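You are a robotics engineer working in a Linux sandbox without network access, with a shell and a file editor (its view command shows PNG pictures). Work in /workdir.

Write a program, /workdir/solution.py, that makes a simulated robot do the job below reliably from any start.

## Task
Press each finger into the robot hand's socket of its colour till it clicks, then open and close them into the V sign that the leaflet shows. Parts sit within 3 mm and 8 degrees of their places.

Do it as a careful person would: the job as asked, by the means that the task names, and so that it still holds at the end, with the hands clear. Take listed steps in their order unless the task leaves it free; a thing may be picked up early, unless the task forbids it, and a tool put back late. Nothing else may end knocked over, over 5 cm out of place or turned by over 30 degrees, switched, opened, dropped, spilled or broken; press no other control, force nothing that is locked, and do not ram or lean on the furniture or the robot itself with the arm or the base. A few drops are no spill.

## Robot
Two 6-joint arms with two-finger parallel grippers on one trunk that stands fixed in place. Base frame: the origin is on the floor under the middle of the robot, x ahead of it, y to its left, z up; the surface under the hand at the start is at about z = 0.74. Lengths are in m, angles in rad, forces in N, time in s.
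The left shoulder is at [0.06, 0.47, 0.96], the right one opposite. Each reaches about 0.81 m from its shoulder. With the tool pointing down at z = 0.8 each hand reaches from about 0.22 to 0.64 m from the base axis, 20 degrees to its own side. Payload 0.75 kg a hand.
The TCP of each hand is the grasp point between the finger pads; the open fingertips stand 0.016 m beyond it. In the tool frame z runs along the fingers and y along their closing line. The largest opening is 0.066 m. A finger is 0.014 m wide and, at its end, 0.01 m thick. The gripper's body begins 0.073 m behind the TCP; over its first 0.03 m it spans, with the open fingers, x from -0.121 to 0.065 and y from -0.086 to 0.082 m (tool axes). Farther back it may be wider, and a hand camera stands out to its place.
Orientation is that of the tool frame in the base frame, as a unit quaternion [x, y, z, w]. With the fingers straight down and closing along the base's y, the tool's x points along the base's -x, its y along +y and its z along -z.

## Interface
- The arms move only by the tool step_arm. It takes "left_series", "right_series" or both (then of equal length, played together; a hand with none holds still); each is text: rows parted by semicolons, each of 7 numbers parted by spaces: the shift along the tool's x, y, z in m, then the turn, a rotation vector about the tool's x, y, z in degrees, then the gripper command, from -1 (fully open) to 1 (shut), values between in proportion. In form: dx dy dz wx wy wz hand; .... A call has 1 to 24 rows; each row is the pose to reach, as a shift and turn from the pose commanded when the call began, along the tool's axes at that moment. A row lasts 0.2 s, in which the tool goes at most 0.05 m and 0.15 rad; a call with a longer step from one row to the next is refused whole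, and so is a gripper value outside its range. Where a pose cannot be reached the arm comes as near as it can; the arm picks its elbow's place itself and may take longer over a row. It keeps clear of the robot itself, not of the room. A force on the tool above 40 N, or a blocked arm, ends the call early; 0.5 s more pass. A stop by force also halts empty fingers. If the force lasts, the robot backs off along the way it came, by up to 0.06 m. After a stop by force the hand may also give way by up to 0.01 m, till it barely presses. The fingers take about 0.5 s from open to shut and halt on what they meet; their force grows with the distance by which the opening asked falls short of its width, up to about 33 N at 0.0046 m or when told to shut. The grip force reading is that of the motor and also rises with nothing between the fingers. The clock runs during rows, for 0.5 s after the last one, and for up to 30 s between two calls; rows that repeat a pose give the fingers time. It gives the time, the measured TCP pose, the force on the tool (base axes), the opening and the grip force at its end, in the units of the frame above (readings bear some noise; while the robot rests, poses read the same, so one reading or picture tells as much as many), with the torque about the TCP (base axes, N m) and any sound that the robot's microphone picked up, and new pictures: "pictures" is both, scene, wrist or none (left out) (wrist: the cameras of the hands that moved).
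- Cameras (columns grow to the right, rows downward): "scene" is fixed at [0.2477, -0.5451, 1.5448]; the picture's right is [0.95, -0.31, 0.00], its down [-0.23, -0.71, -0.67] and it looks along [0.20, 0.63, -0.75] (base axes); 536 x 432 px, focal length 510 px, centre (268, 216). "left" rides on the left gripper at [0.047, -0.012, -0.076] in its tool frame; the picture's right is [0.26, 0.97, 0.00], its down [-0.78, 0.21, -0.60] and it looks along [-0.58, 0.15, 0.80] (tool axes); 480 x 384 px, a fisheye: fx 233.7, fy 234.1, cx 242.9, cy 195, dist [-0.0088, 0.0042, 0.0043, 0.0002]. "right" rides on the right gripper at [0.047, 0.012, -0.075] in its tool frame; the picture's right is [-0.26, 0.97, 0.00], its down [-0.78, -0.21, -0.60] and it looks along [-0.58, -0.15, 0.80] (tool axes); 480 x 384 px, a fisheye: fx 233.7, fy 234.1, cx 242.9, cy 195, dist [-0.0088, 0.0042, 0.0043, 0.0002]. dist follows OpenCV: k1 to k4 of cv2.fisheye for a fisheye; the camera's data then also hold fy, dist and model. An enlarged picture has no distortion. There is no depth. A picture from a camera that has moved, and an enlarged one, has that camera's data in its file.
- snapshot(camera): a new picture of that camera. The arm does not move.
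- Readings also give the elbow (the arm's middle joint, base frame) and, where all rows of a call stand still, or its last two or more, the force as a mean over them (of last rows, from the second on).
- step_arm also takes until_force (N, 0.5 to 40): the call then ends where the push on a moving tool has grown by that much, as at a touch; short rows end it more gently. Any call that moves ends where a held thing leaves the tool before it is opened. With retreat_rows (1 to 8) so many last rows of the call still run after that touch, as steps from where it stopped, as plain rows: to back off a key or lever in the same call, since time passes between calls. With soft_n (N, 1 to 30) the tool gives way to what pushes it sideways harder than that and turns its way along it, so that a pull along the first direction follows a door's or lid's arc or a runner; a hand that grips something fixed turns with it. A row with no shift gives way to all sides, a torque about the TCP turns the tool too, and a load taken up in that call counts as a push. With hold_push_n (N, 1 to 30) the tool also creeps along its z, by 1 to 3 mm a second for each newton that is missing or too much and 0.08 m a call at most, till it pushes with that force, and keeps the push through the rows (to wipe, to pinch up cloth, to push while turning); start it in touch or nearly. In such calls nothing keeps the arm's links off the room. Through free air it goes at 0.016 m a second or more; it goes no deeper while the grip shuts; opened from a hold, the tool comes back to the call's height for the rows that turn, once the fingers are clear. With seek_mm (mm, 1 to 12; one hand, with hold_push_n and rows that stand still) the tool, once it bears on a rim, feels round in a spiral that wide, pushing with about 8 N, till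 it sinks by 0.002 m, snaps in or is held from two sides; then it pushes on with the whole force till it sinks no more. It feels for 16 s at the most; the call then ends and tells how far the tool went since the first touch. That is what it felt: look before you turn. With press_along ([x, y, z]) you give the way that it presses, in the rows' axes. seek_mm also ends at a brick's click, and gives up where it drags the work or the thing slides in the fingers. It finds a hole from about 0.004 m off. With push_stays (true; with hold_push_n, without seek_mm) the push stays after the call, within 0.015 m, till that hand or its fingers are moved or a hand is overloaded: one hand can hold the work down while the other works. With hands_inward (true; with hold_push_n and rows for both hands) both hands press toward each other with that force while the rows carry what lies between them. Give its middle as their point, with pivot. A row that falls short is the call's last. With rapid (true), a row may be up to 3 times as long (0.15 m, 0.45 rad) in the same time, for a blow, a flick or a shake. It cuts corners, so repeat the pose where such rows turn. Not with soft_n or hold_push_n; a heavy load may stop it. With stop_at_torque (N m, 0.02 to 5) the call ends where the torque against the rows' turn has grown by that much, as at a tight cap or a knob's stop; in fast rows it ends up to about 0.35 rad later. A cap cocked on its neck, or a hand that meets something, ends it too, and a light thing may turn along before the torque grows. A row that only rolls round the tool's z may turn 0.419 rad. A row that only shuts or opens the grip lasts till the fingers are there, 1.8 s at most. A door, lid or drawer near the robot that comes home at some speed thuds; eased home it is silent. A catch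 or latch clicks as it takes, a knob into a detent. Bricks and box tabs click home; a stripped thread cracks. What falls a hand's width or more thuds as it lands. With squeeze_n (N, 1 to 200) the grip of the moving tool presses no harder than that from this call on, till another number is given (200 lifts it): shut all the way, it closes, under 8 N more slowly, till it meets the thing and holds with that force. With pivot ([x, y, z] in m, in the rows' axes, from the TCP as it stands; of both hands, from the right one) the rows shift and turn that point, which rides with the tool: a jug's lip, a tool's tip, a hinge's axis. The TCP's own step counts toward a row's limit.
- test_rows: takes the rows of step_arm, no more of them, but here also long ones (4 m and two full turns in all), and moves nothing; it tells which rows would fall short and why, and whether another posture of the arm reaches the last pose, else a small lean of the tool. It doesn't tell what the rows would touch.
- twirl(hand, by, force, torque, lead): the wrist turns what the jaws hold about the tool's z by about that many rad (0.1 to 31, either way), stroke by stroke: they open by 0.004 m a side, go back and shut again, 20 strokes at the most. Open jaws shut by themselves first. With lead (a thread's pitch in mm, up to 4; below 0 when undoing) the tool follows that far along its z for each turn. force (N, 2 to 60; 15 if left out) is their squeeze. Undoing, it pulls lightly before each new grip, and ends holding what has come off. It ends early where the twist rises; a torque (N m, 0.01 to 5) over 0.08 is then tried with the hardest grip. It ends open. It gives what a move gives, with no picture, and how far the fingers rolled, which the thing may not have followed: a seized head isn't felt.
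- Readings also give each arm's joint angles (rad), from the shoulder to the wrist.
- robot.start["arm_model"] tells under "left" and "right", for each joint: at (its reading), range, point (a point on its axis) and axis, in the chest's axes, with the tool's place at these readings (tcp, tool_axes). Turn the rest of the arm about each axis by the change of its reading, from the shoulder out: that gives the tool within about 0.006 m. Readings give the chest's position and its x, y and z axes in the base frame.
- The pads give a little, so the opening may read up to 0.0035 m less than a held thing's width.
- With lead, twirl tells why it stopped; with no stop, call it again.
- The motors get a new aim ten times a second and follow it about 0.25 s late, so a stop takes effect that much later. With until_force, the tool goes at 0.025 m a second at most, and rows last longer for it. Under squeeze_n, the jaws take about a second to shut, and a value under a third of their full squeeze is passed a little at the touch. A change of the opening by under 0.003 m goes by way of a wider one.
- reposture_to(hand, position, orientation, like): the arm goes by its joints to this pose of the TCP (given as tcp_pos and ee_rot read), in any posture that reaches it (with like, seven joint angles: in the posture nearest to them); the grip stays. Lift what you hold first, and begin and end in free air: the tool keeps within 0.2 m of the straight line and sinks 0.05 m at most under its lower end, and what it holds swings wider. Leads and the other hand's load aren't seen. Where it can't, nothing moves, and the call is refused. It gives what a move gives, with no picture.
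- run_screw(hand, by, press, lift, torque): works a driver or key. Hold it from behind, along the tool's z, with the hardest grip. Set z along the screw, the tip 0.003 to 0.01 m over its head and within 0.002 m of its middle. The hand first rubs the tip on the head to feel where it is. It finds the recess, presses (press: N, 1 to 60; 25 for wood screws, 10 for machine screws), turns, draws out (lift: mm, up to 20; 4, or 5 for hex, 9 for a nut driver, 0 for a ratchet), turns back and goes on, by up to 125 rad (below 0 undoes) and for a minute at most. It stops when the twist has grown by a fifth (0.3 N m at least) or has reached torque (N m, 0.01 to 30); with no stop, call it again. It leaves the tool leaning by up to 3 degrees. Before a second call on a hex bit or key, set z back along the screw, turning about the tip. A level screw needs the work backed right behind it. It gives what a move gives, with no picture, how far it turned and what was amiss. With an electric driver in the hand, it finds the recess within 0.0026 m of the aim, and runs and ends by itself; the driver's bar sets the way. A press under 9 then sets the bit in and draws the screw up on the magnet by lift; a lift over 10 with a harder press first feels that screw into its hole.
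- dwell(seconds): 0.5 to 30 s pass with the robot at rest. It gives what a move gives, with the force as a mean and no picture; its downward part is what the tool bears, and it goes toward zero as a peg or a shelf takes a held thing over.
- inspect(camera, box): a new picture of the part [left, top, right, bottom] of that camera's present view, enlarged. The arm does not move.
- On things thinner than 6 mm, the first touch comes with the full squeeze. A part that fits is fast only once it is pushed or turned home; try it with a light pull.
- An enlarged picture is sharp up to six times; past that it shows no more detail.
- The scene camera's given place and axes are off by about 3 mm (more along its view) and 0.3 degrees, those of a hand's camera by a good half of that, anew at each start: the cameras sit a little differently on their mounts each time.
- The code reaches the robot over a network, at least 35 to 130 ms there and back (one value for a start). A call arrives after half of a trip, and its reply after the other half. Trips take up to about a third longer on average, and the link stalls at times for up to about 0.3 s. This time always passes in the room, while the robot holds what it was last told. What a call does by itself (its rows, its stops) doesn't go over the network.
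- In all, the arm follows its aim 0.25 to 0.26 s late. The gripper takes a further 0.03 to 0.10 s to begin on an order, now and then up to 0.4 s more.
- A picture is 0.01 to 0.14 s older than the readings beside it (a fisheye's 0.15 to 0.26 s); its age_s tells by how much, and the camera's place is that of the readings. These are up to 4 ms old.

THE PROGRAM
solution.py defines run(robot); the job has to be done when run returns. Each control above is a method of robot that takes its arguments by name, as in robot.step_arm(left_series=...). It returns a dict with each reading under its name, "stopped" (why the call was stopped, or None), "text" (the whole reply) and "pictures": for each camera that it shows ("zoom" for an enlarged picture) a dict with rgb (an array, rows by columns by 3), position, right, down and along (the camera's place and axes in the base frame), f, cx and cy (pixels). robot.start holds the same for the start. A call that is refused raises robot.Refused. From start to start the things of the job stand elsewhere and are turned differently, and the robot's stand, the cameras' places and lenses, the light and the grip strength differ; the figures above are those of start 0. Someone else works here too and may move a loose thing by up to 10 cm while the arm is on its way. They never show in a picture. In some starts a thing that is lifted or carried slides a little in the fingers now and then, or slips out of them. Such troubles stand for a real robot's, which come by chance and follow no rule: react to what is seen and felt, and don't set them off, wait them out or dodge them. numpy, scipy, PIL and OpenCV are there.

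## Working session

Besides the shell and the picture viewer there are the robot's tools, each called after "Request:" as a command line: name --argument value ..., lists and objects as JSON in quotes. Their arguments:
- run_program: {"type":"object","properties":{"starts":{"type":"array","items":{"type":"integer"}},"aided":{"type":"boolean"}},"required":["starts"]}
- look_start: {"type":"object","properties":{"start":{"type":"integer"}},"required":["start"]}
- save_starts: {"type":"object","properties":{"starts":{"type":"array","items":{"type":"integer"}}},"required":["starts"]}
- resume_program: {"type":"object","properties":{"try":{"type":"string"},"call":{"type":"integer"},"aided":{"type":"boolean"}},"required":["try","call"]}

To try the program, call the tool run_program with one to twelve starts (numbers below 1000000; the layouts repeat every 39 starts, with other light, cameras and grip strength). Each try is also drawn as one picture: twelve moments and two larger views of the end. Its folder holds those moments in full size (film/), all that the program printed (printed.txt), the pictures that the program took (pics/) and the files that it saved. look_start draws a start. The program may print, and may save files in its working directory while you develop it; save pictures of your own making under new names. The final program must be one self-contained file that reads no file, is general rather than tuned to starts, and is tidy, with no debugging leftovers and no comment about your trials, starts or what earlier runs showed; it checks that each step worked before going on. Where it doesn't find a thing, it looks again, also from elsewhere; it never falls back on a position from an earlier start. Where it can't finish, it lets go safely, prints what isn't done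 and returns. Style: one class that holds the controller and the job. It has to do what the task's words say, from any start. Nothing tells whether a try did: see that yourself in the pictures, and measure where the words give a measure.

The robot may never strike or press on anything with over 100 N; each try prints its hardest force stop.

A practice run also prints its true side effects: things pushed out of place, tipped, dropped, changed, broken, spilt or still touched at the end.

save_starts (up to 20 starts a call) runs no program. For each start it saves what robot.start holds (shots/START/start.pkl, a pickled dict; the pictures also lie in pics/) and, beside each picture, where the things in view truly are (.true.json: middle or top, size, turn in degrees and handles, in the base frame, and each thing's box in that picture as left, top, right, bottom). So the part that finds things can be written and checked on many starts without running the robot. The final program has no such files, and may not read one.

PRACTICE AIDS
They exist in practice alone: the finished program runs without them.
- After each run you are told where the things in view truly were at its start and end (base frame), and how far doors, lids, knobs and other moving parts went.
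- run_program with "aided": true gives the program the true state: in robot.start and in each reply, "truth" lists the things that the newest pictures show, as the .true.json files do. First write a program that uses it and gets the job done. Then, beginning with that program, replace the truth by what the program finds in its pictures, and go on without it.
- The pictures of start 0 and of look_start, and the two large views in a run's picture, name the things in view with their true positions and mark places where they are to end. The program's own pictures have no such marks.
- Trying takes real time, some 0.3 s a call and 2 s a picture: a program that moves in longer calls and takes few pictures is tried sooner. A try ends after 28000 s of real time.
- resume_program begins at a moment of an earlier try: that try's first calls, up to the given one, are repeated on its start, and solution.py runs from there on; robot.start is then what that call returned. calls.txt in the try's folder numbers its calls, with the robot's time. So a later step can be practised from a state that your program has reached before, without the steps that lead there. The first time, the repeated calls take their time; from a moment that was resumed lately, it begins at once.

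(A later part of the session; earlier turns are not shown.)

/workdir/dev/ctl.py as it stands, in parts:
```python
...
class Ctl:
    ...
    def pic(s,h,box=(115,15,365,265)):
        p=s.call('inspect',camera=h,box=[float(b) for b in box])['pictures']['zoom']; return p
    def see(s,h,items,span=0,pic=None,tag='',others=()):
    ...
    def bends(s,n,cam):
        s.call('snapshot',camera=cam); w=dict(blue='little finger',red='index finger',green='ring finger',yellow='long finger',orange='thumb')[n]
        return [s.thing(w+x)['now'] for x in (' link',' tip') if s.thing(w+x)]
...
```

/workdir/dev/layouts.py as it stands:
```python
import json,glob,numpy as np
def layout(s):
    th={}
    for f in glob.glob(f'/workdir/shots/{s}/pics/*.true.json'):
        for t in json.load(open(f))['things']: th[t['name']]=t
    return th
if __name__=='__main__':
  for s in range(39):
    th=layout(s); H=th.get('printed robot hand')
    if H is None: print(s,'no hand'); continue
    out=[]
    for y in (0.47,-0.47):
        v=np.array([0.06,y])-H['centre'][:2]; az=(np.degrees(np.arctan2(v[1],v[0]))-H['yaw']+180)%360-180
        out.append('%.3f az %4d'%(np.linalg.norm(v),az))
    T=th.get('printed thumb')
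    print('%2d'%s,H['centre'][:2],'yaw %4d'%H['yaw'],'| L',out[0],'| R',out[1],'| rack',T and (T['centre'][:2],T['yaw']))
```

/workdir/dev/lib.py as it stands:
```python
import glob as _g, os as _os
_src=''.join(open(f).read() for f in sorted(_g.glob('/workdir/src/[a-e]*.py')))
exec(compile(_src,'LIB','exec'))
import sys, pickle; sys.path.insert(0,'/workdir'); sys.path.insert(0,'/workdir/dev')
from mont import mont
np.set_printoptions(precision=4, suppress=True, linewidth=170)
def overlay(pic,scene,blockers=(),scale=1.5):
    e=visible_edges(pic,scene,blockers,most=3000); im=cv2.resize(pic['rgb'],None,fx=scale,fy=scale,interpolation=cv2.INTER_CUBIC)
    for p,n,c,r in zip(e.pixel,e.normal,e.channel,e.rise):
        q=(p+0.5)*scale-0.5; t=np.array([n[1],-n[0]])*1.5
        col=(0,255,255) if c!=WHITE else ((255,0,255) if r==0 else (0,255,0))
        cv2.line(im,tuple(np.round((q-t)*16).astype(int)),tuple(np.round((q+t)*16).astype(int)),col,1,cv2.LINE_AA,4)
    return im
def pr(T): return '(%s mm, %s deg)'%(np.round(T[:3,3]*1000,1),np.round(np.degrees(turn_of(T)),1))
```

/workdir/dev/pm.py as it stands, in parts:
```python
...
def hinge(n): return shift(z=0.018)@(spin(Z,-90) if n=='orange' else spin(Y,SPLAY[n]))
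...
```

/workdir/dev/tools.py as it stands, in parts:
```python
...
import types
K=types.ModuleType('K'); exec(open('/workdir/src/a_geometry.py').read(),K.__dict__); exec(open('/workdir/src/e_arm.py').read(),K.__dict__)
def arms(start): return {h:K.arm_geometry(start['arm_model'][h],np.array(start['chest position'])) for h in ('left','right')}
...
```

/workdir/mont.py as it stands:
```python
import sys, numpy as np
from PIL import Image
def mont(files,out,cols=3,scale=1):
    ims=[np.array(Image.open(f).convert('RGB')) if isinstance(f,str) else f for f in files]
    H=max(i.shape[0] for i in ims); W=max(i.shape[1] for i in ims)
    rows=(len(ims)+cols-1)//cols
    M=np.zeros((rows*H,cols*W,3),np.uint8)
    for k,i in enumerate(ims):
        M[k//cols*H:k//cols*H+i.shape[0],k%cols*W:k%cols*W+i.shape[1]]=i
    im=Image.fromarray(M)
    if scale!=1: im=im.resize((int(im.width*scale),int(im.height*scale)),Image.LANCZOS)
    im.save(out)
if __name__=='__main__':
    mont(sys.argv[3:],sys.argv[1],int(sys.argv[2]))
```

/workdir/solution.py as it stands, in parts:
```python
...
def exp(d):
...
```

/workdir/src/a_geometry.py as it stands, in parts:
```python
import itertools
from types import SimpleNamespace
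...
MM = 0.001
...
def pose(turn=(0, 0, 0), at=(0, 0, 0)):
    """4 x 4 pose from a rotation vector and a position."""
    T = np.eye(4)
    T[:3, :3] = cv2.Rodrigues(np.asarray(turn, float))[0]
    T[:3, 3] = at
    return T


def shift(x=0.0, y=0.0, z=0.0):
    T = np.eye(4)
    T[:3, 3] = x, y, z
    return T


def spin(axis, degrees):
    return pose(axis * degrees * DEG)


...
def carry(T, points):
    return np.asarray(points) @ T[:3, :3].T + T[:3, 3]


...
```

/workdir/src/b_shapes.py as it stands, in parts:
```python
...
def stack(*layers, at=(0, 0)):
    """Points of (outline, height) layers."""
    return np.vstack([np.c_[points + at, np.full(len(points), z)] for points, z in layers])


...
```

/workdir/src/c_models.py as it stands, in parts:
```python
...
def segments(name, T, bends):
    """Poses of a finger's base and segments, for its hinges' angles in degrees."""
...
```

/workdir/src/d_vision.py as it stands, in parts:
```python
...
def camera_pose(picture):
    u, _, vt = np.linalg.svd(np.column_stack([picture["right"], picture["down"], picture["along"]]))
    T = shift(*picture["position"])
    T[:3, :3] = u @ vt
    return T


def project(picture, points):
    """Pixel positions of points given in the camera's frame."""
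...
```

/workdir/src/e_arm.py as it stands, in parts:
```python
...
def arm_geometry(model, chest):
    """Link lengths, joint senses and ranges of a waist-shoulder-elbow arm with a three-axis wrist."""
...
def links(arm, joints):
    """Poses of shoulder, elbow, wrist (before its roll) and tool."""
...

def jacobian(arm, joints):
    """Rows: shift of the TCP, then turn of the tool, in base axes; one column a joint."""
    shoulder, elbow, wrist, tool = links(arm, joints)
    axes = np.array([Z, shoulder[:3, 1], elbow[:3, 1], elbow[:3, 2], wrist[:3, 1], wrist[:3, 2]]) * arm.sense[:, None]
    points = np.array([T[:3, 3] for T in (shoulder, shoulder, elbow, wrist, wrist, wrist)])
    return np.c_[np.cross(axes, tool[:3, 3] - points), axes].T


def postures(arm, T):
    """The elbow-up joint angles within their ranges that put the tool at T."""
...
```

View /workdir/tmp/m.png

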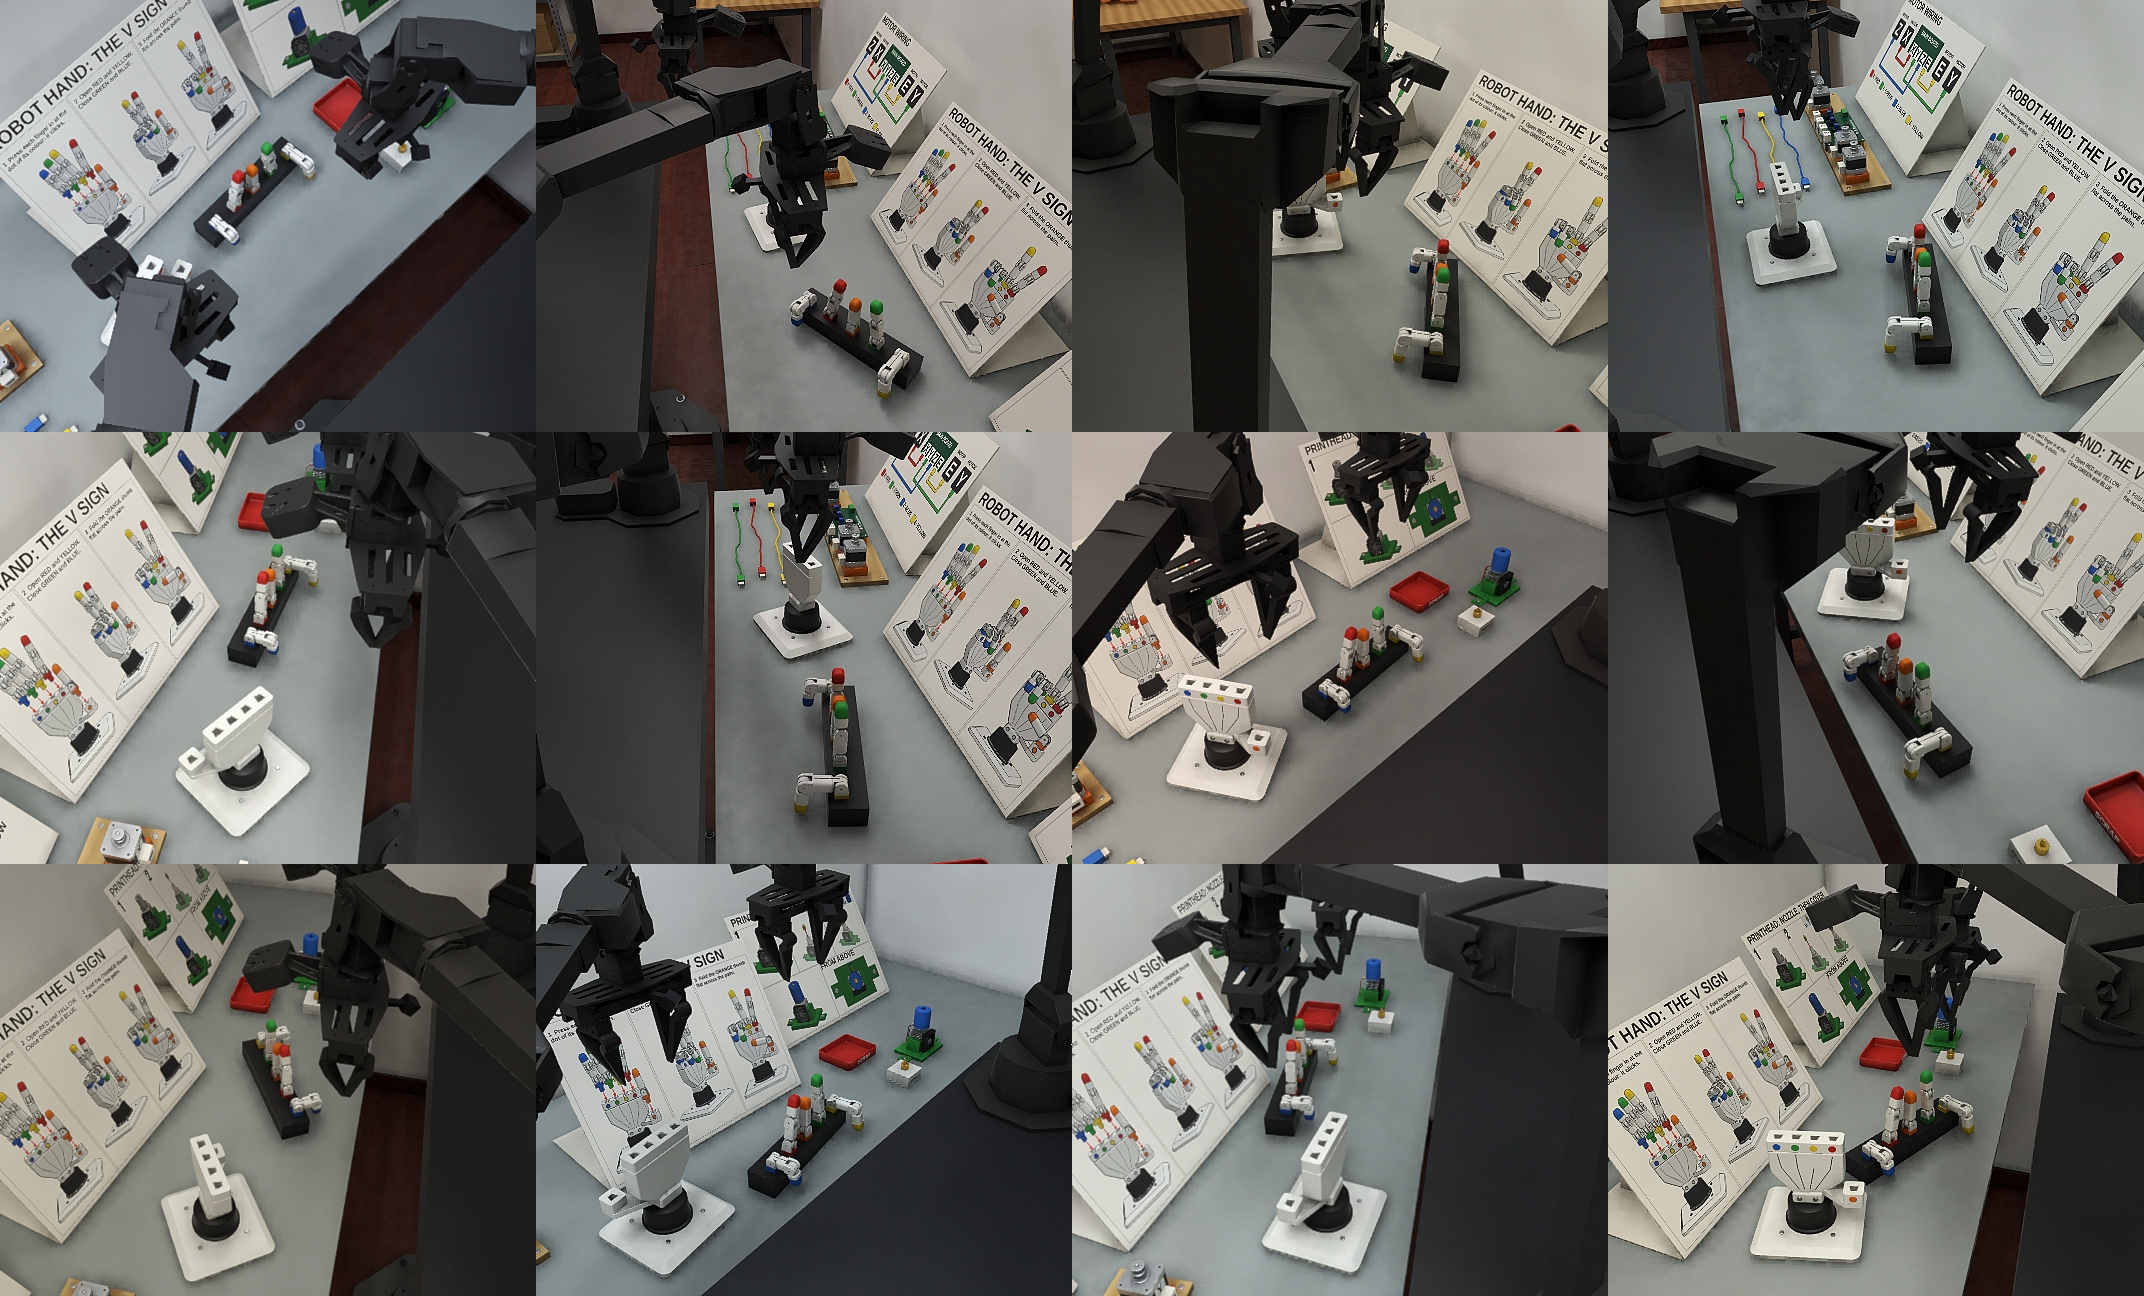

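```bash
cd /workdir; cat > src/f_room.py <<'E'


# ---------------------------------------------------------------- keeping clear
# A box is a 4 x 4 array: its pose above, and in the last row its half sizes and the gap to keep round it.

def boxes(*spans, gap=0.0):
    """Boxes from spans (x0, x1, y0, y1, z0, z1) in mm."""
    spans = np.array(spans, float).reshape(-1, 3, 2) * MM
    out = np.tile(np.eye(4), (len(spans), 1, 1))
    out[:, :3, 3], out[:, 3, :3], out[:, 3, 3] = spans.mean(2), np.abs(np.diff(spans)[..., 0]) / 2, gap * MM
    return out


def moved(T, group, gap=0.0):
    out = group.copy()
    out[:, :3] = T[:3, :3] @ group[:, :3]
    out[:, :3, 3] += T[:3, 3]
    out[:, 3, 3] += gap * MM
    return out


def clearance(A, B, enough=0.04):
    """The least spare distance between two groups of boxes, by separating axes; at most enough."""
    reach = [np.linalg.norm(group[:, 3, :3], axis=1) + group[:, 3, 3] for group in (A, B)]
    offset = B[None, :, :3, 3] - A[:, None, :3, 3]
    i, j = np.nonzero((offset ** 2).sum(2) < (reach[0][:, None] + reach[1] + enough) ** 2)
    if not len(i):
        return enough
    a, b, back = A[i, 3, :3], B[j, 3, :3], A[i, :3, :3].transpose(0, 2, 1)
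    R, t = back @ B[j, :3, :3], back @ offset[i, j, :, None]
    size, m, n = np.abs(R), [1, 2, 0], [2, 0, 1]
    faces_a = np.abs(t[..., 0]) - a - (size * b[:, None]).sum(2)
    faces_b = np.abs((t * R).sum(1)) - b - (size * a[..., None]).sum(1)
    edges = (np.abs(t[:, n] * R[:, m] - t[:, m] * R[:, n]) - a[:, m, None] * size[:, n] - a[:, n, None] * size[:, m]
             - b[:, None, m] * size[:, :, n] - b[:, None, n] * size[:, :, m])
    edges = np.where(size < 0.999, edges / np.sqrt(np.maximum(1 - R ** 2, 1e-6)), -np.inf)
    gaps = np.c_[faces_a, faces_b, edges.reshape(-1, 9)].max(1) - A[i, 3, 3] - B[j, 3, 3]
    return min(gaps.min(), enough)


HAND_BOXES = boxes((-50, 50, -13, 13, -60, 0), (-42, 42, -17, 17, -98, -60), (51, 77, -37, -11, -78, -62),
                   (20, 76, -36, 8, -85, -78), (-34, 34, -34, 34, -140, -98), (-76, 76, -68, 68, -156, -140))
HOLDER_BOXES = boxes((-115, 115, -17, 33, -36, 0))
WRIST_BOXES = boxes((-30, 30, -86, 86, -105, -73), (30, 65, -26, 26, -100, -71), (-121, -68, -28, 28, -130, -76),
                    (-70, 28, -24, 24, -130, -100), (-38, 38, -38, 38, -220, -130), gap=3)
JAW_BOXES = boxes(*[(-7 - 0.37 * (13 - back), 7 + 0.37 * (13 - back), 0, 10 + 0.27 * (13 - back), back, front)
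                    for front, back in itertools.pairwise((16, 12, 6, 0, -8, -16, -26))], (-28, 28, 0, 26, -73, -26))


def jaw_boxes(opening):
    return np.concatenate([moved(spin(Z, turn) @ shift(y=opening / 2), JAW_BOXES) for turn in (0, 180)])


@functools.cache
def gripper_boxes(opening):
    return np.concatenate([jaw_boxes(opening), WRIST_BOXES])


def arm_boxes(arm, joints, carried):
    """The arm's links, with boxes that ride on its tool."""
    shoulder, elbow, _, tool = links(arm, joints)
    return np.concatenate([moved(tool, carried), moved(shoulder, LINK_BOXES), moved(elbow, LINK_BOXES)])


LINK_BOXES = boxes((-38, 38, -38, 38, -20, 320), gap=10)


def finger_boxes(name, T, bends):
    """One group of boxes for the base and one for each segment."""
    shape = FINGERS[name]
    groups = [np.concatenate([boxes((-9.1, 9.1, -8.9, 8.9, 0, 9), (-5.8, 5.8, -4.5, 4.5, -14, 0)),
                              moved(shape.hinge, boxes((-9.2, 9.2, -8.2, 8.2, -9, 7)))])]
    groups += [boxes((-9.2, 9.2, -8.2, 8.2, 9, length / MM + 7)) for length in shape.lengths[:-1]]
    groups.append(boxes((-8.8, 8.8, -8.3, 8.3, 9, shape.lengths[-1] / MM - 1)))
    return [moved(S, group) for S, group in zip(segments(name, T, bends), groups)]
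E
sed -i 's/^import itertools/import functools\nimport itertools/' src/a_geometry.py
sed -i 's/\[a-e\]/[a-f]/' dev/lib.py
cat > tmp/t1.py <<'E'
import sys; sys.path.insert(0,'/workdir/dev')
from lib import *
from layouts import layout
import time
s=pickle.load(open('/workdir/shots/0/start.pkl','rb'))
arms={h:arm_geometry(s['arm_model'][h],np.array(s['chest position'])) for h in('left','right')}
print(arms['left'])
T=shift(0.4,0.1,0.95)@spin(Y,180)
t=time.time()
for i in range(1000): q=postures(arms['left'],T)
print((time.time()-t),'ms ik',q)
H=shift(0.4,0.1,0.896)
obs=np.concatenate([moved(H,HAND_BOXES)]+[g for n,f in FINGERS.items() for g in finger_boxes(n,H@f.socket,[0,0])])
t=time.time()
for i in range(1000): A=arm_boxes(arms['left'],q[0],gripper_boxes(0.03))
print((time.time()-t),'ms boxes',len(A),len(obs))
t=time.time()
for i in range(1000): c=clearance(A,obs)
print((time.time()-t),'ms clear',c)
# check SAT against sampling
rng=np.random.default_rng(0)
for k in range(6):
    a=moved(pose(rng.normal(size=3),rng.normal(size=3)*.02),boxes((-30,30,-5,5,-8,8))); b=moved(pose(rng.normal(size=3),rng.normal(size=3)*.02),boxes((-10,10,-25,25,-4,4)))
    P=(rng.uniform(-1.3,1.3,(200000,3)).clip(-1,1)*a[0,3,:3])@a[0,:3,:3].T+a[0,:3,3]
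    d=np.linalg.norm(np.maximum(abs((P-b[0,:3,3])@b[0,:3,:3])-b[0,3,:3],0),axis=1).min()
    print(round(clearance(a,b,1)*1000,1),round(d*1000,1))
E
python3 tmp/t1.py; python3 mont.py tmp/m.png 4 shots/{13,14,15,17,18,29,32,38}/pics/*scene.png
```

```text
namespace(real=[0, 1, 3, 4, 5, 6], shoulder=array([0.06  , 0.4702, 0.96  ]), upper=np.float64(0.3058932330078585), fore=np.float64(0.2999535630726863), tool=np.float64(0.19971627374853557), sense=array([-1.,  1.,  1., -1.,  1., -1.]), crook=np.float64(0.19600699924109302), limits=array([[-3.0543,  3.0543],
       [-1.8151,  1.2217],
       [ 0.0349,  3.1067],
       [-3.0543,  3.0543],
       [-1.8326,  2.1991],
       [-3.0543,  3.0543]]))
0.19528436660766602 ms ik [array([ 0.8279,  0.5385,  1.157 , -0.    ,  1.4461,  0.8279])]
0.2427971363067627 ms boxes 21 30
1.0615313053131104 ms clear 0.006699999999999958
-5.8 0.0
12.6 12.7
4.5 4.5
15.0 15.0
9.1 9.4
16.4 16.4
```

View /workdir/tmp/m.png

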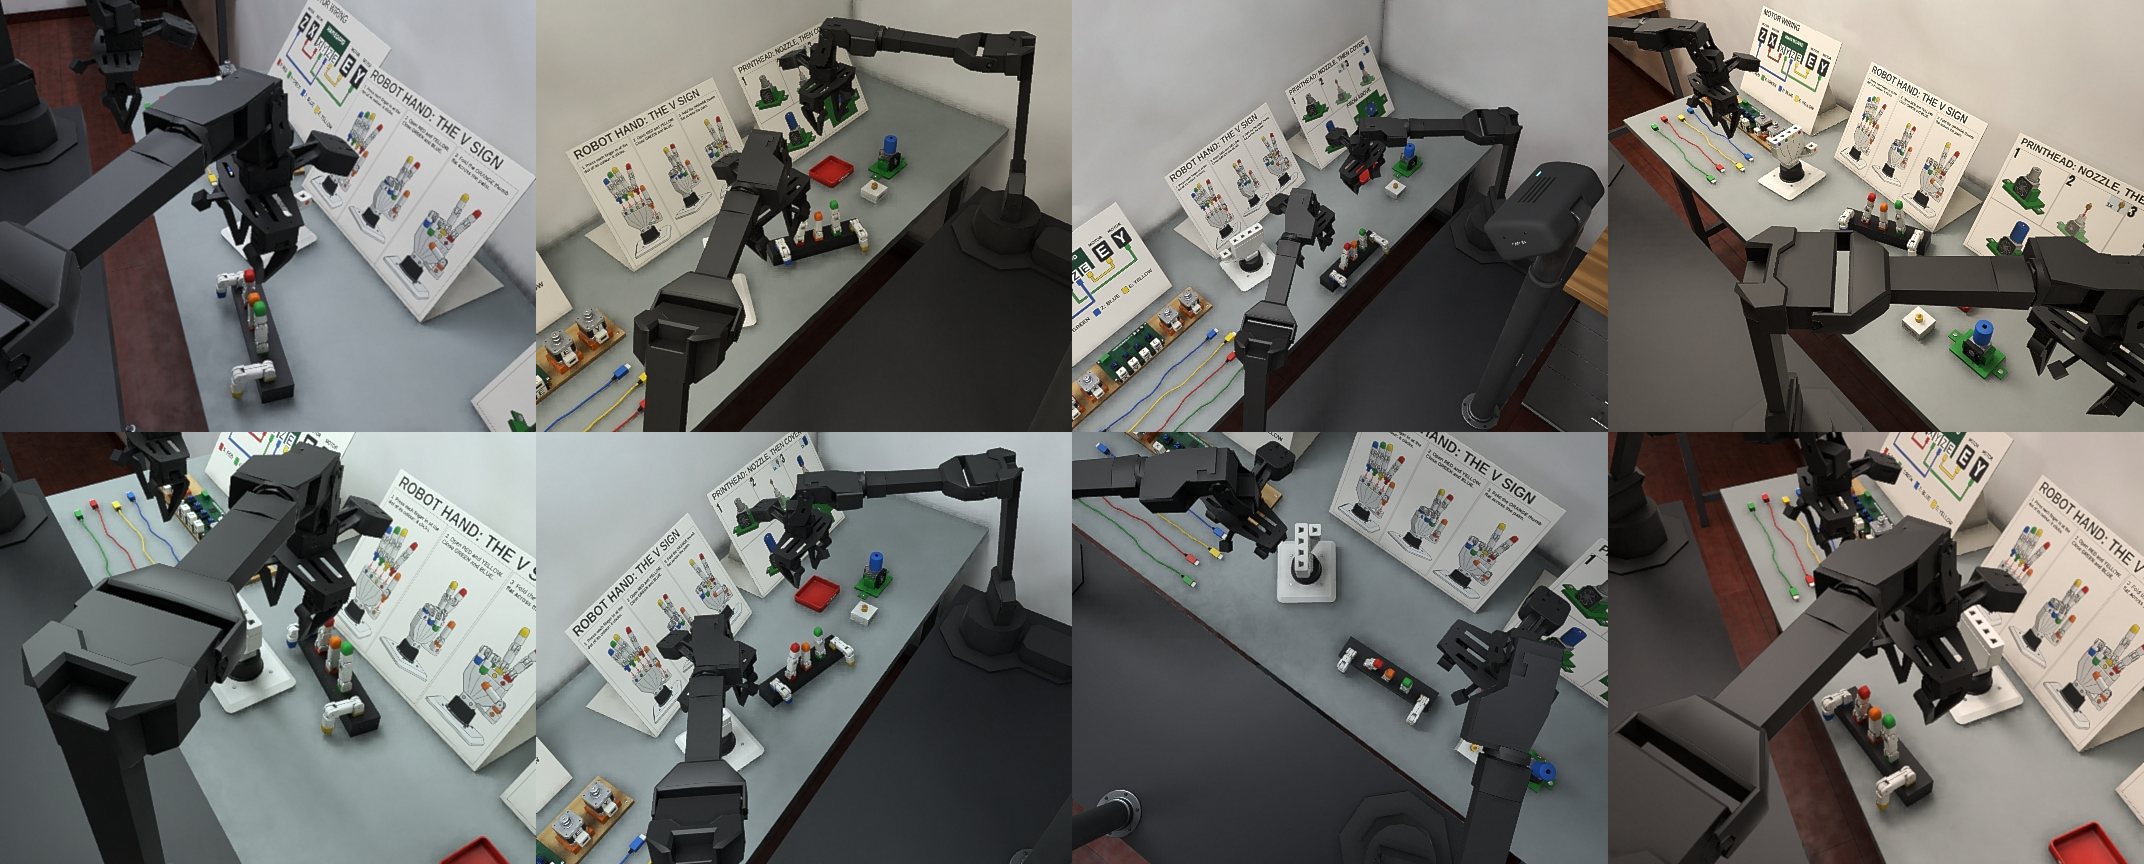

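```bash
cd /workdir; cat > tmp/t2.py <<'E'
import sys; sys.path.insert(0,'/workdir/dev')
from lib import *
from layouts import layout
ims=[]
for s in [0,1,2,3,4,8,10,11,14,15,17,18,19,28,29,32,36,38]:
    p=pickle.load(open(f'/workdir/shots/{s}/start.pkl','rb'))['pictures']['scene']
    xs=np.arange(0.85,0.1,-0.0025); ys=np.arange(0.55,-0.55,-0.0025)
    P=np.stack([*np.meshgrid(xs,ys,indexing='ij'),np.full((len(xs),len(ys)),0.74)],-1)
    uv=project(p,carry(inv(camera_pose(p)),P)).astype(np.float32)
    im=cv2.remap(p['rgb'],uv[...,0],uv[...,1],cv2.INTER_LINEAR)
    for x in (0.2,0.3,0.4,0.5,0.6,0.7):
        r=int((0.85-x)/0.0025); im[r,::4]=(255,0,255); cv2.putText(im,str(x),(0,r),0,0.4,(255,255,0))
    im[::4,220]=(255,0,255); cv2.putText(im,str(s),(400,20),0,0.7,(0,255,255),2)
    ims.append(im)
mont(ims,'tmp/m.png',4,1)
E
python3 tmp/t2.py
```

```text
(no output)
```

View /workdir/tmp/m.png

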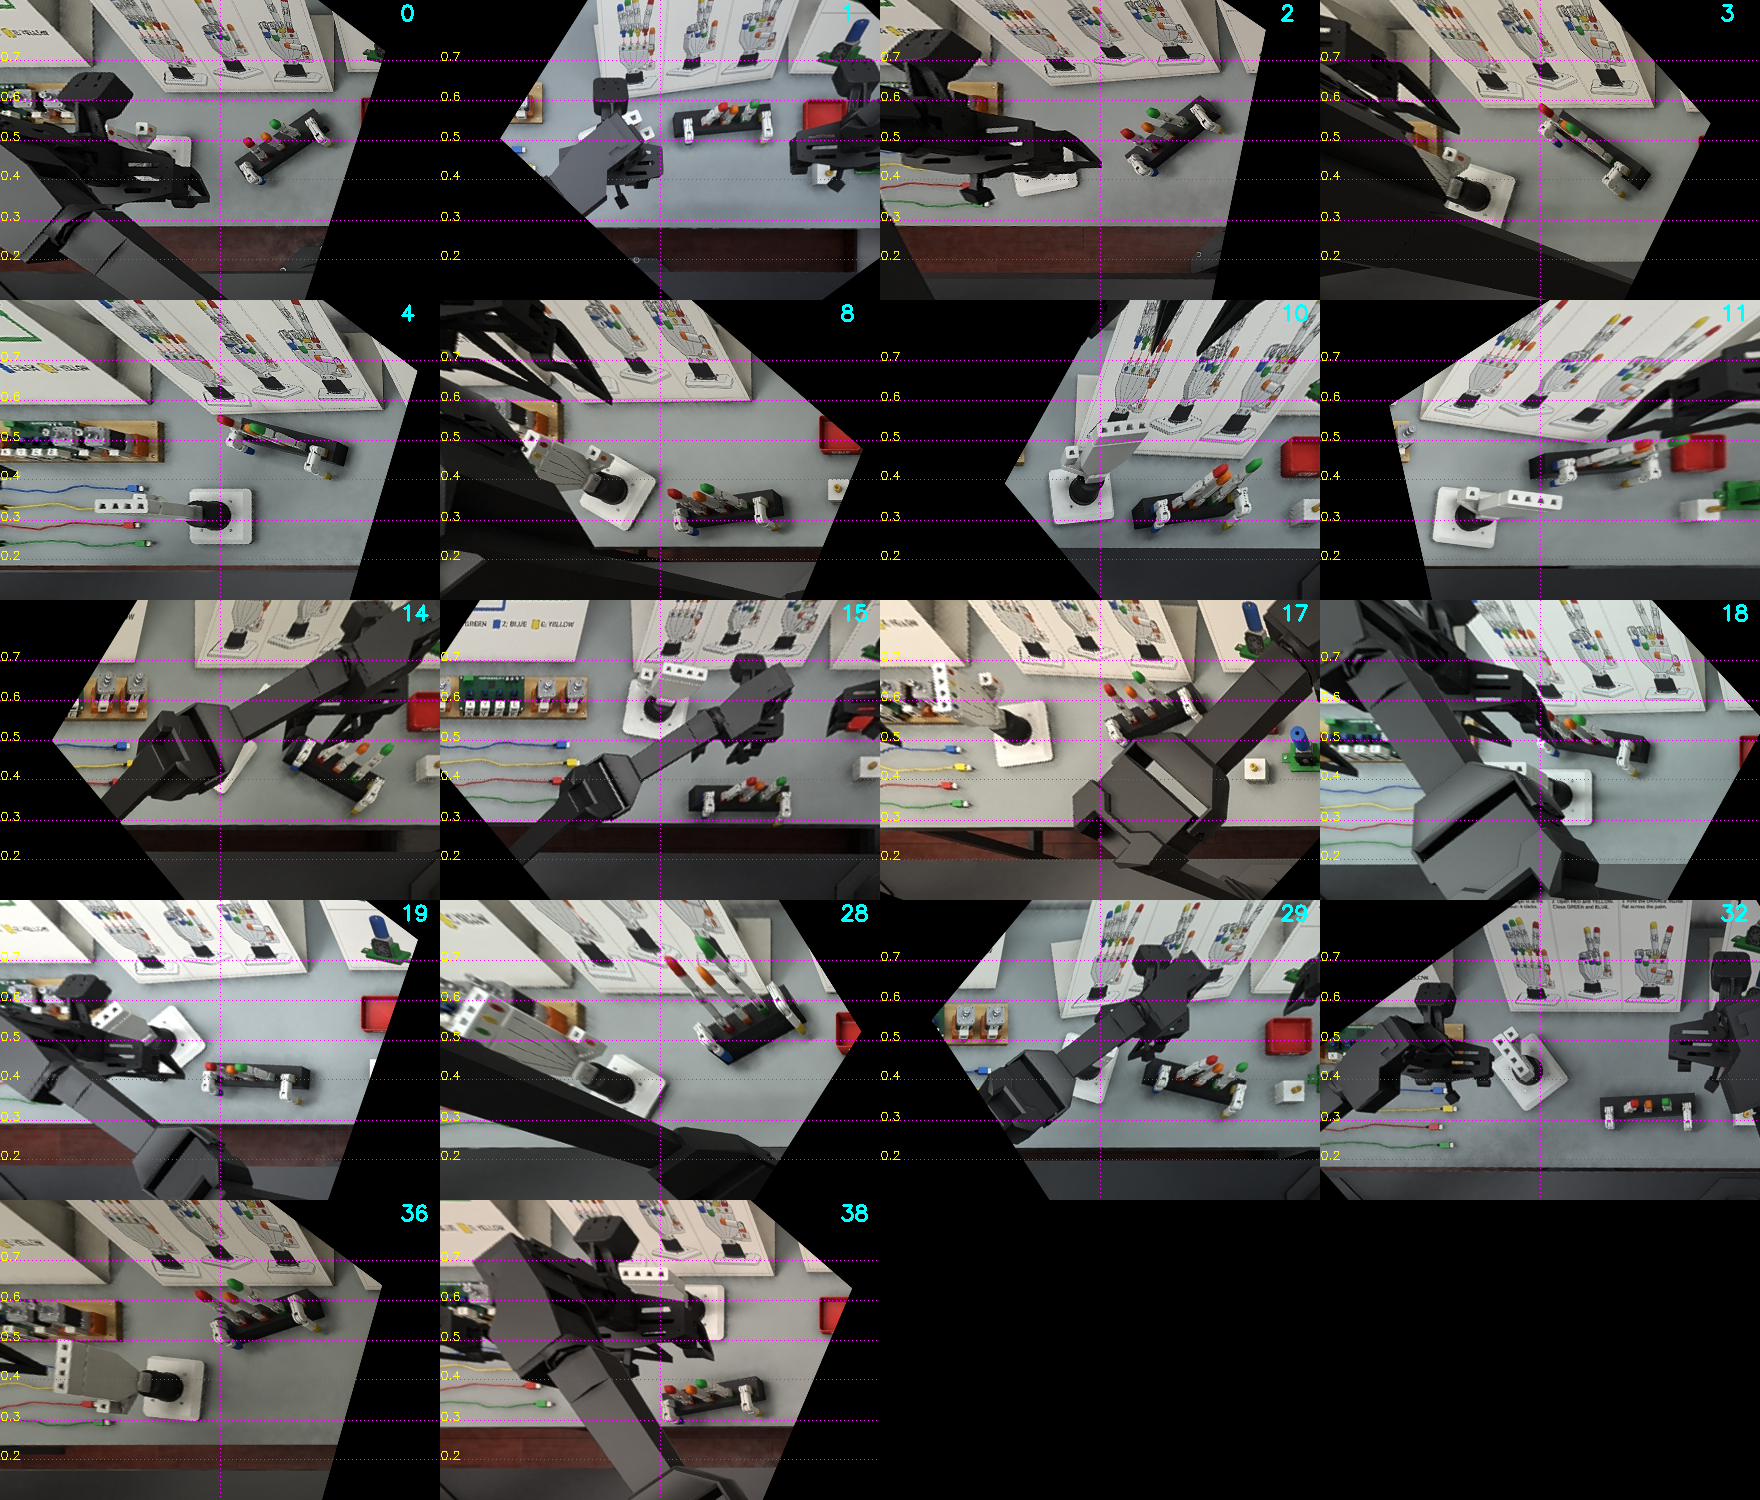

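```bash
cd /workdir; python3 - <<'E'
s=open('src/e_arm.py').read()
i=s.index('def jacobian')
s=s[:i]+'''def posture(arm, T):
    """Joint angles, elbow up and wrist bent forward, that put the tool at T (one pose or an array of them)."""
    wrist = T[..., :3, 3] - arm.tool * T[..., :3, 2] - arm.shoulder
    span = np.linalg.norm(wrist, axis=-1)
    bend = np.arccos(np.clip((span ** 2 - arm.upper ** 2 - arm.fore ** 2) / (2 * arm.upper * arm.fore), -1, 1))
    lean = np.arccos(wrist[..., 2] / span) - np.arctan2(arm.fore * np.sin(bend), arm.upper + arm.fore * np.cos(bend))
    waist = np.arctan2(wrist[..., 1], wrist[..., 0])
    cw, sw, cp, sp = np.cos(waist), np.sin(waist), np.cos(lean + bend), np.sin(lean + bend)
    forearm = np.array([[cw * cp, sw * cp, -sp], [-sw, cw, 0 * cw], [cw * sp, sw * sp, cp]])
    R = np.einsum("ij...,...jk->ik...", forearm, T[..., :3, :3])
    return arm.sense * np.stack([waist, lean - arm.crook, bend + arm.crook, np.arctan2(R[1, 2], R[0, 2]),
                                 np.arccos(np.clip(R[2, 2], -1, 1)), np.arctan2(R[2, 1], -R[2, 0])], -1)


def strain(arm, joints, spare=0.12):
    """A cost that grows toward the joints' limits and the straight elbow and wrist, and is infinite close to them."""
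    lowest = np.maximum(arm.limits[:, 0], [-np.inf, -np.inf, arm.crook + 0.2, -np.inf, 0.2, -np.inf])
    slack = np.minimum(joints - lowest, arm.limits[:, 1] - joints) - spare
    return np.where(slack.min(-1) > 0, 2 * np.exp(-np.abs(slack) / 0.2).sum(-1), np.inf)


def dead_band(arm, joints):
    """How far each joint's aim can lie below and above its angle before it moves; the shoulder's takes in the sag."""
    wrist = links(arm, joints)[2][:3, 3] - arm.shoulder
    return -0.001 * np.array([2, 7 + 72 * np.hypot(*wrist[:2]), 11, 1, 4, 1.5]), 0.001 * np.array([2, 0, 1, 1, 1.5, 1.5])
'''
open('src/e_arm.py','w').write(s)
E
cat > src/g_grips.py <<'E'


# ---------------------------------------------------------------- ways to hold and to push a finger

OPEN, HELD, SHUT, WIDE = 29 * MM, 19.5 * MM, 0.0, 66 * MM
BITE = 7 * MM
DOWN = spin(Y, 180)


def backed(T, *distances):
    """Tool poses drawn back along the tool by these distances in mm."""
    return [T @ shift(z=-d * MM) for d in distances]


def grips(name, bends):
    """The tool poses, in a finger's frame, at which the jaws can close on it."""
    shape, parts = FINGERS[name], segments(name, np.eye(4), bends)
    last = len(shape.lengths)
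    spots = [("knuckle", 0, shape.hinge, X, 0.0), ("collar", 0, shift(z=7 * MM), Y, 1.0)]
    for axis in (X, Y):
        spots.append(("end", last, parts[last] @ shift(z=shape.lengths[-1] - 11 * MM), axis, 0.6 + 0.2 * axis[1]))
        spots.append(("shaft", 1, parts[1] @ shift(z=21 * MM), axis, 0.6 + 0.2 * axis[1]))
    if last > 1:
        spots.append(("knuckle", 1, parts[1] @ shift(z=shape.lengths[0]), X, 0.3))
    own, found = np.concatenate(finger_boxes(name, np.eye(4), bends)), []
    for (kind, part, spot, axis, cost), tilt in itertools.product(spots, range(0, 360, 10)):
        presses = part < 2 and np.hypot(*spot[:2, 3]) < 13 * MM and (part == 0 or bends[0] < 10)
        for flip in (0, 180):
            T = spot @ spin(axis, tilt) @ spin(Z, flip + 90 * axis[0]) @ DOWN @ shift(z=-BITE)
            if clearance(moved(T, gripper_boxes(HELD)), own, MM) > 0.1 * MM and all(
                    clearance(moved(B, gripper_boxes(OPEN)), own, 3 * MM) > 2 * MM for B in backed(T, 15, 35)):
                found.append(SimpleNamespace(T=T, kind=kind, part=part, sideways=axis[0] > 0, presses=presses, cost=cost))
    return found


def tool_turns(tilts, rolls):
    """Tool orientations that lean from straight down by these angles to every side."""
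    return np.array([spin(Z, side) @ spin(Y, tilt) @ spin(Z, roll - side) @ DOWN for tilt in tilts
                     for side in range(0, 360, 30 if tilt else 360) for roll in range(0, 360, 360 // rolls)])


def pinches(name, bends, goal, part):
    """Strokes that hold the far end of one segment from its sides. at(bends) is the tool's pose in the hand's frame."""
    shape = FINGERS[name]
    along = shape.lengths[part - 1] - (7 * MM if part == len(shape.lengths) else 0)

    def at(angles, turn, follow):
        T = segments(name, shape.socket, angles)[part] @ shift(z=along)
        return T @ spin(X, follow * sum((angles - bends)[:part]) - sum(angles[:part])) @ turn @ shift(z=-BITE - 2 * MM)

    for tilt, lean, flip, follow in itertools.product(range(-30, 91, 10), (0, -12, 12), (90, 270), (0, 0.2, 0.4)):
        turn = spin(X, tilt) @ spin(Y, lean) @ spin(Z, flip) @ DOWN
        yield SimpleNamespace(at=functools.partial(at, turn=turn, follow=follow), goal=goal, part=part, away=None,
                              opening=OPEN, cost=abs(lean) / 10 + abs(tilt) / 200 + 0.5 * (0.4 - follow))


def pushes(name, bends, goal, part, short):
    """Strokes that push one segment, short mm from its far end, with the shut jaws or with one open jaw."""
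    shape = FINGERS[name]
    sense = np.sign(sum((goal - bends)[:part]))

    def spot(angles, aside=0.0):
        T = segments(name, shape.socket, angles)[part]
        return carry(T, [aside, sense * 8.3 * MM, shape.lengths[part - 1] - short * MM]), sense * T[:3, 1]

    def at(angles, turn, corners, aside):
        point, normal = spot(angles, aside)
        corners = carry(turn, corners)
        height = corners @ normal
        share = np.exp((height.min() - height) / (1.5 * MM))
        touch = share @ corners / share.sum()
        return shift(*(point - touch + (touch @ normal - height.min()) * normal)) @ turn

    tips = [(SHUT, -10, 10), (WIDE, 33, 43), (WIDE, -43, -33)]
    for turn, (opening, y0, y1), aside in itertools.product(tool_turns((0, 15, 30, 45, 60), 12), tips, (0, -5, 5)):
        if (-turn[:3, 2] @ spot(goal)[1]) > -0.2:
            corners = np.array([[x * MM, y * MM, z * MM] for y in (y0, y1) for x, z in ((7, 16), (-7, 16), (10, 8), (-10, 8))])
            yield SimpleNamespace(at=functools.partial(at, turn=turn, corners=corners, aside=aside * MM), goal=goal,
                                  part=part, away=lambda angles: spot(angles)[1], opening=opening,
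                                  cost=abs(aside) / 10 + np.arccos(-turn[2, 2]) + 0.2 * (opening > 0))
E
cat > tmp/t3.py <<'E'
import sys; sys.path.insert(0,'/workdir/dev')
from lib import *
import time
for n,b in [('blue',[85,85]),('red',[0,0]),('orange',[0])]:
    t=time.time(); g=grips(n,np.array(b,float)); print(n,len(g),sum(x.presses for x in g),time.time()-t)
E
sed -i 's/\[a-f\]/[a-g]/' dev/lib.py; python3 tmp/t3.py
```

```text
blue 176 0 0.25118160247802734
red 349 234 0.32900023460388184
orange 412 412 0.3482968807220459
```

```bash
cd /workdir; cat > tmp/t3.py <<'E'
import sys; sys.path.insert(0,'/workdir/dev')
from lib import *
import collections
g=grips('blue',np.array([85,85.])); print(collections.Counter((x.kind,x.part,bool(x.sideways)) for x in g))
sh=FINGERS['blue']; own=np.concatenate(finger_boxes('blue',np.eye(4),[85,85]))
T=sh.hinge@spin(Z,90)@DOWN@shift(z=-BITE)
A=moved(T,gripper_boxes(HELD))
for j in range(len(own)): print(j,[round(clearance(A[i:i+1],own[j:j+1])*1000,1) for i in range(len(A))])
E
python3 tmp/t3.py
```

```text
Counter({('end', 2, True): 48, ('knuckle', 1, True): 48, ('shaft', 1, True): 44, ('end', 2, False): 36})
0 [np.float64(-0.7), np.float64(2.6), np.float64(8.6), np.float64(14.6), np.float64(22.6), np.float64(30.6), 40.0, np.float64(2.0), np.float64(5.4), np.float64(11.3), np.float64(17.3), np.float64(25.2), np.float64(33.1), 40.0, 40.0, 40.0, 40.0, 40.0, 40.0]
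1 [np.float64(8.0), np.float64(12.0), np.float64(18.0), np.float64(24.0), np.float64(32.0), 40.0, 40.0, np.float64(10.4), np.float64(14.4), np.float64(20.3), np.float64(26.3), np.float64(34.2), 40.0, 40.0, 40.0, 40.0, 40.0, 40.0, 40.0]
2 [np.float64(0.6), np.float64(0.6), np.float64(0.6), np.float64(0.6), np.float64(8.0), np.float64(16.0), np.float64(26.0), np.float64(0.5), np.float64(0.5), np.float64(0.6), np.float64(0.6), np.float64(8.0), np.float64(16.0), np.float64(26.0), 40.0, 40.0, 40.0, 40.0, 40.0]
3 [np.float64(2.1), np.float64(0.6), np.float64(0.6), np.float64(0.6), np.float64(5.2), np.float64(12.8), np.float64(22.2), np.float64(2.1), np.float64(0.6), np.float64(0.6), np.float64(0.6), np.float64(5.2), np.float64(12.8), np.float64(22.2), 40.0, 40.0, 40.0, 40.0, 40.0]
4 [np.float64(20.2), np.float64(18.0), np.float64(15.7), np.float64(16.3), np.float64(23.7), np.float64(30.9), np.float64(39.6), np.float64(20.2), np.float64(18.0), np.float64(15.7), np.float64(16.3), np.float64(23.7), np.float64(30.9), np.float64(39.6), 40.0, 40.0, 40.0, 40.0, 40.0]
```

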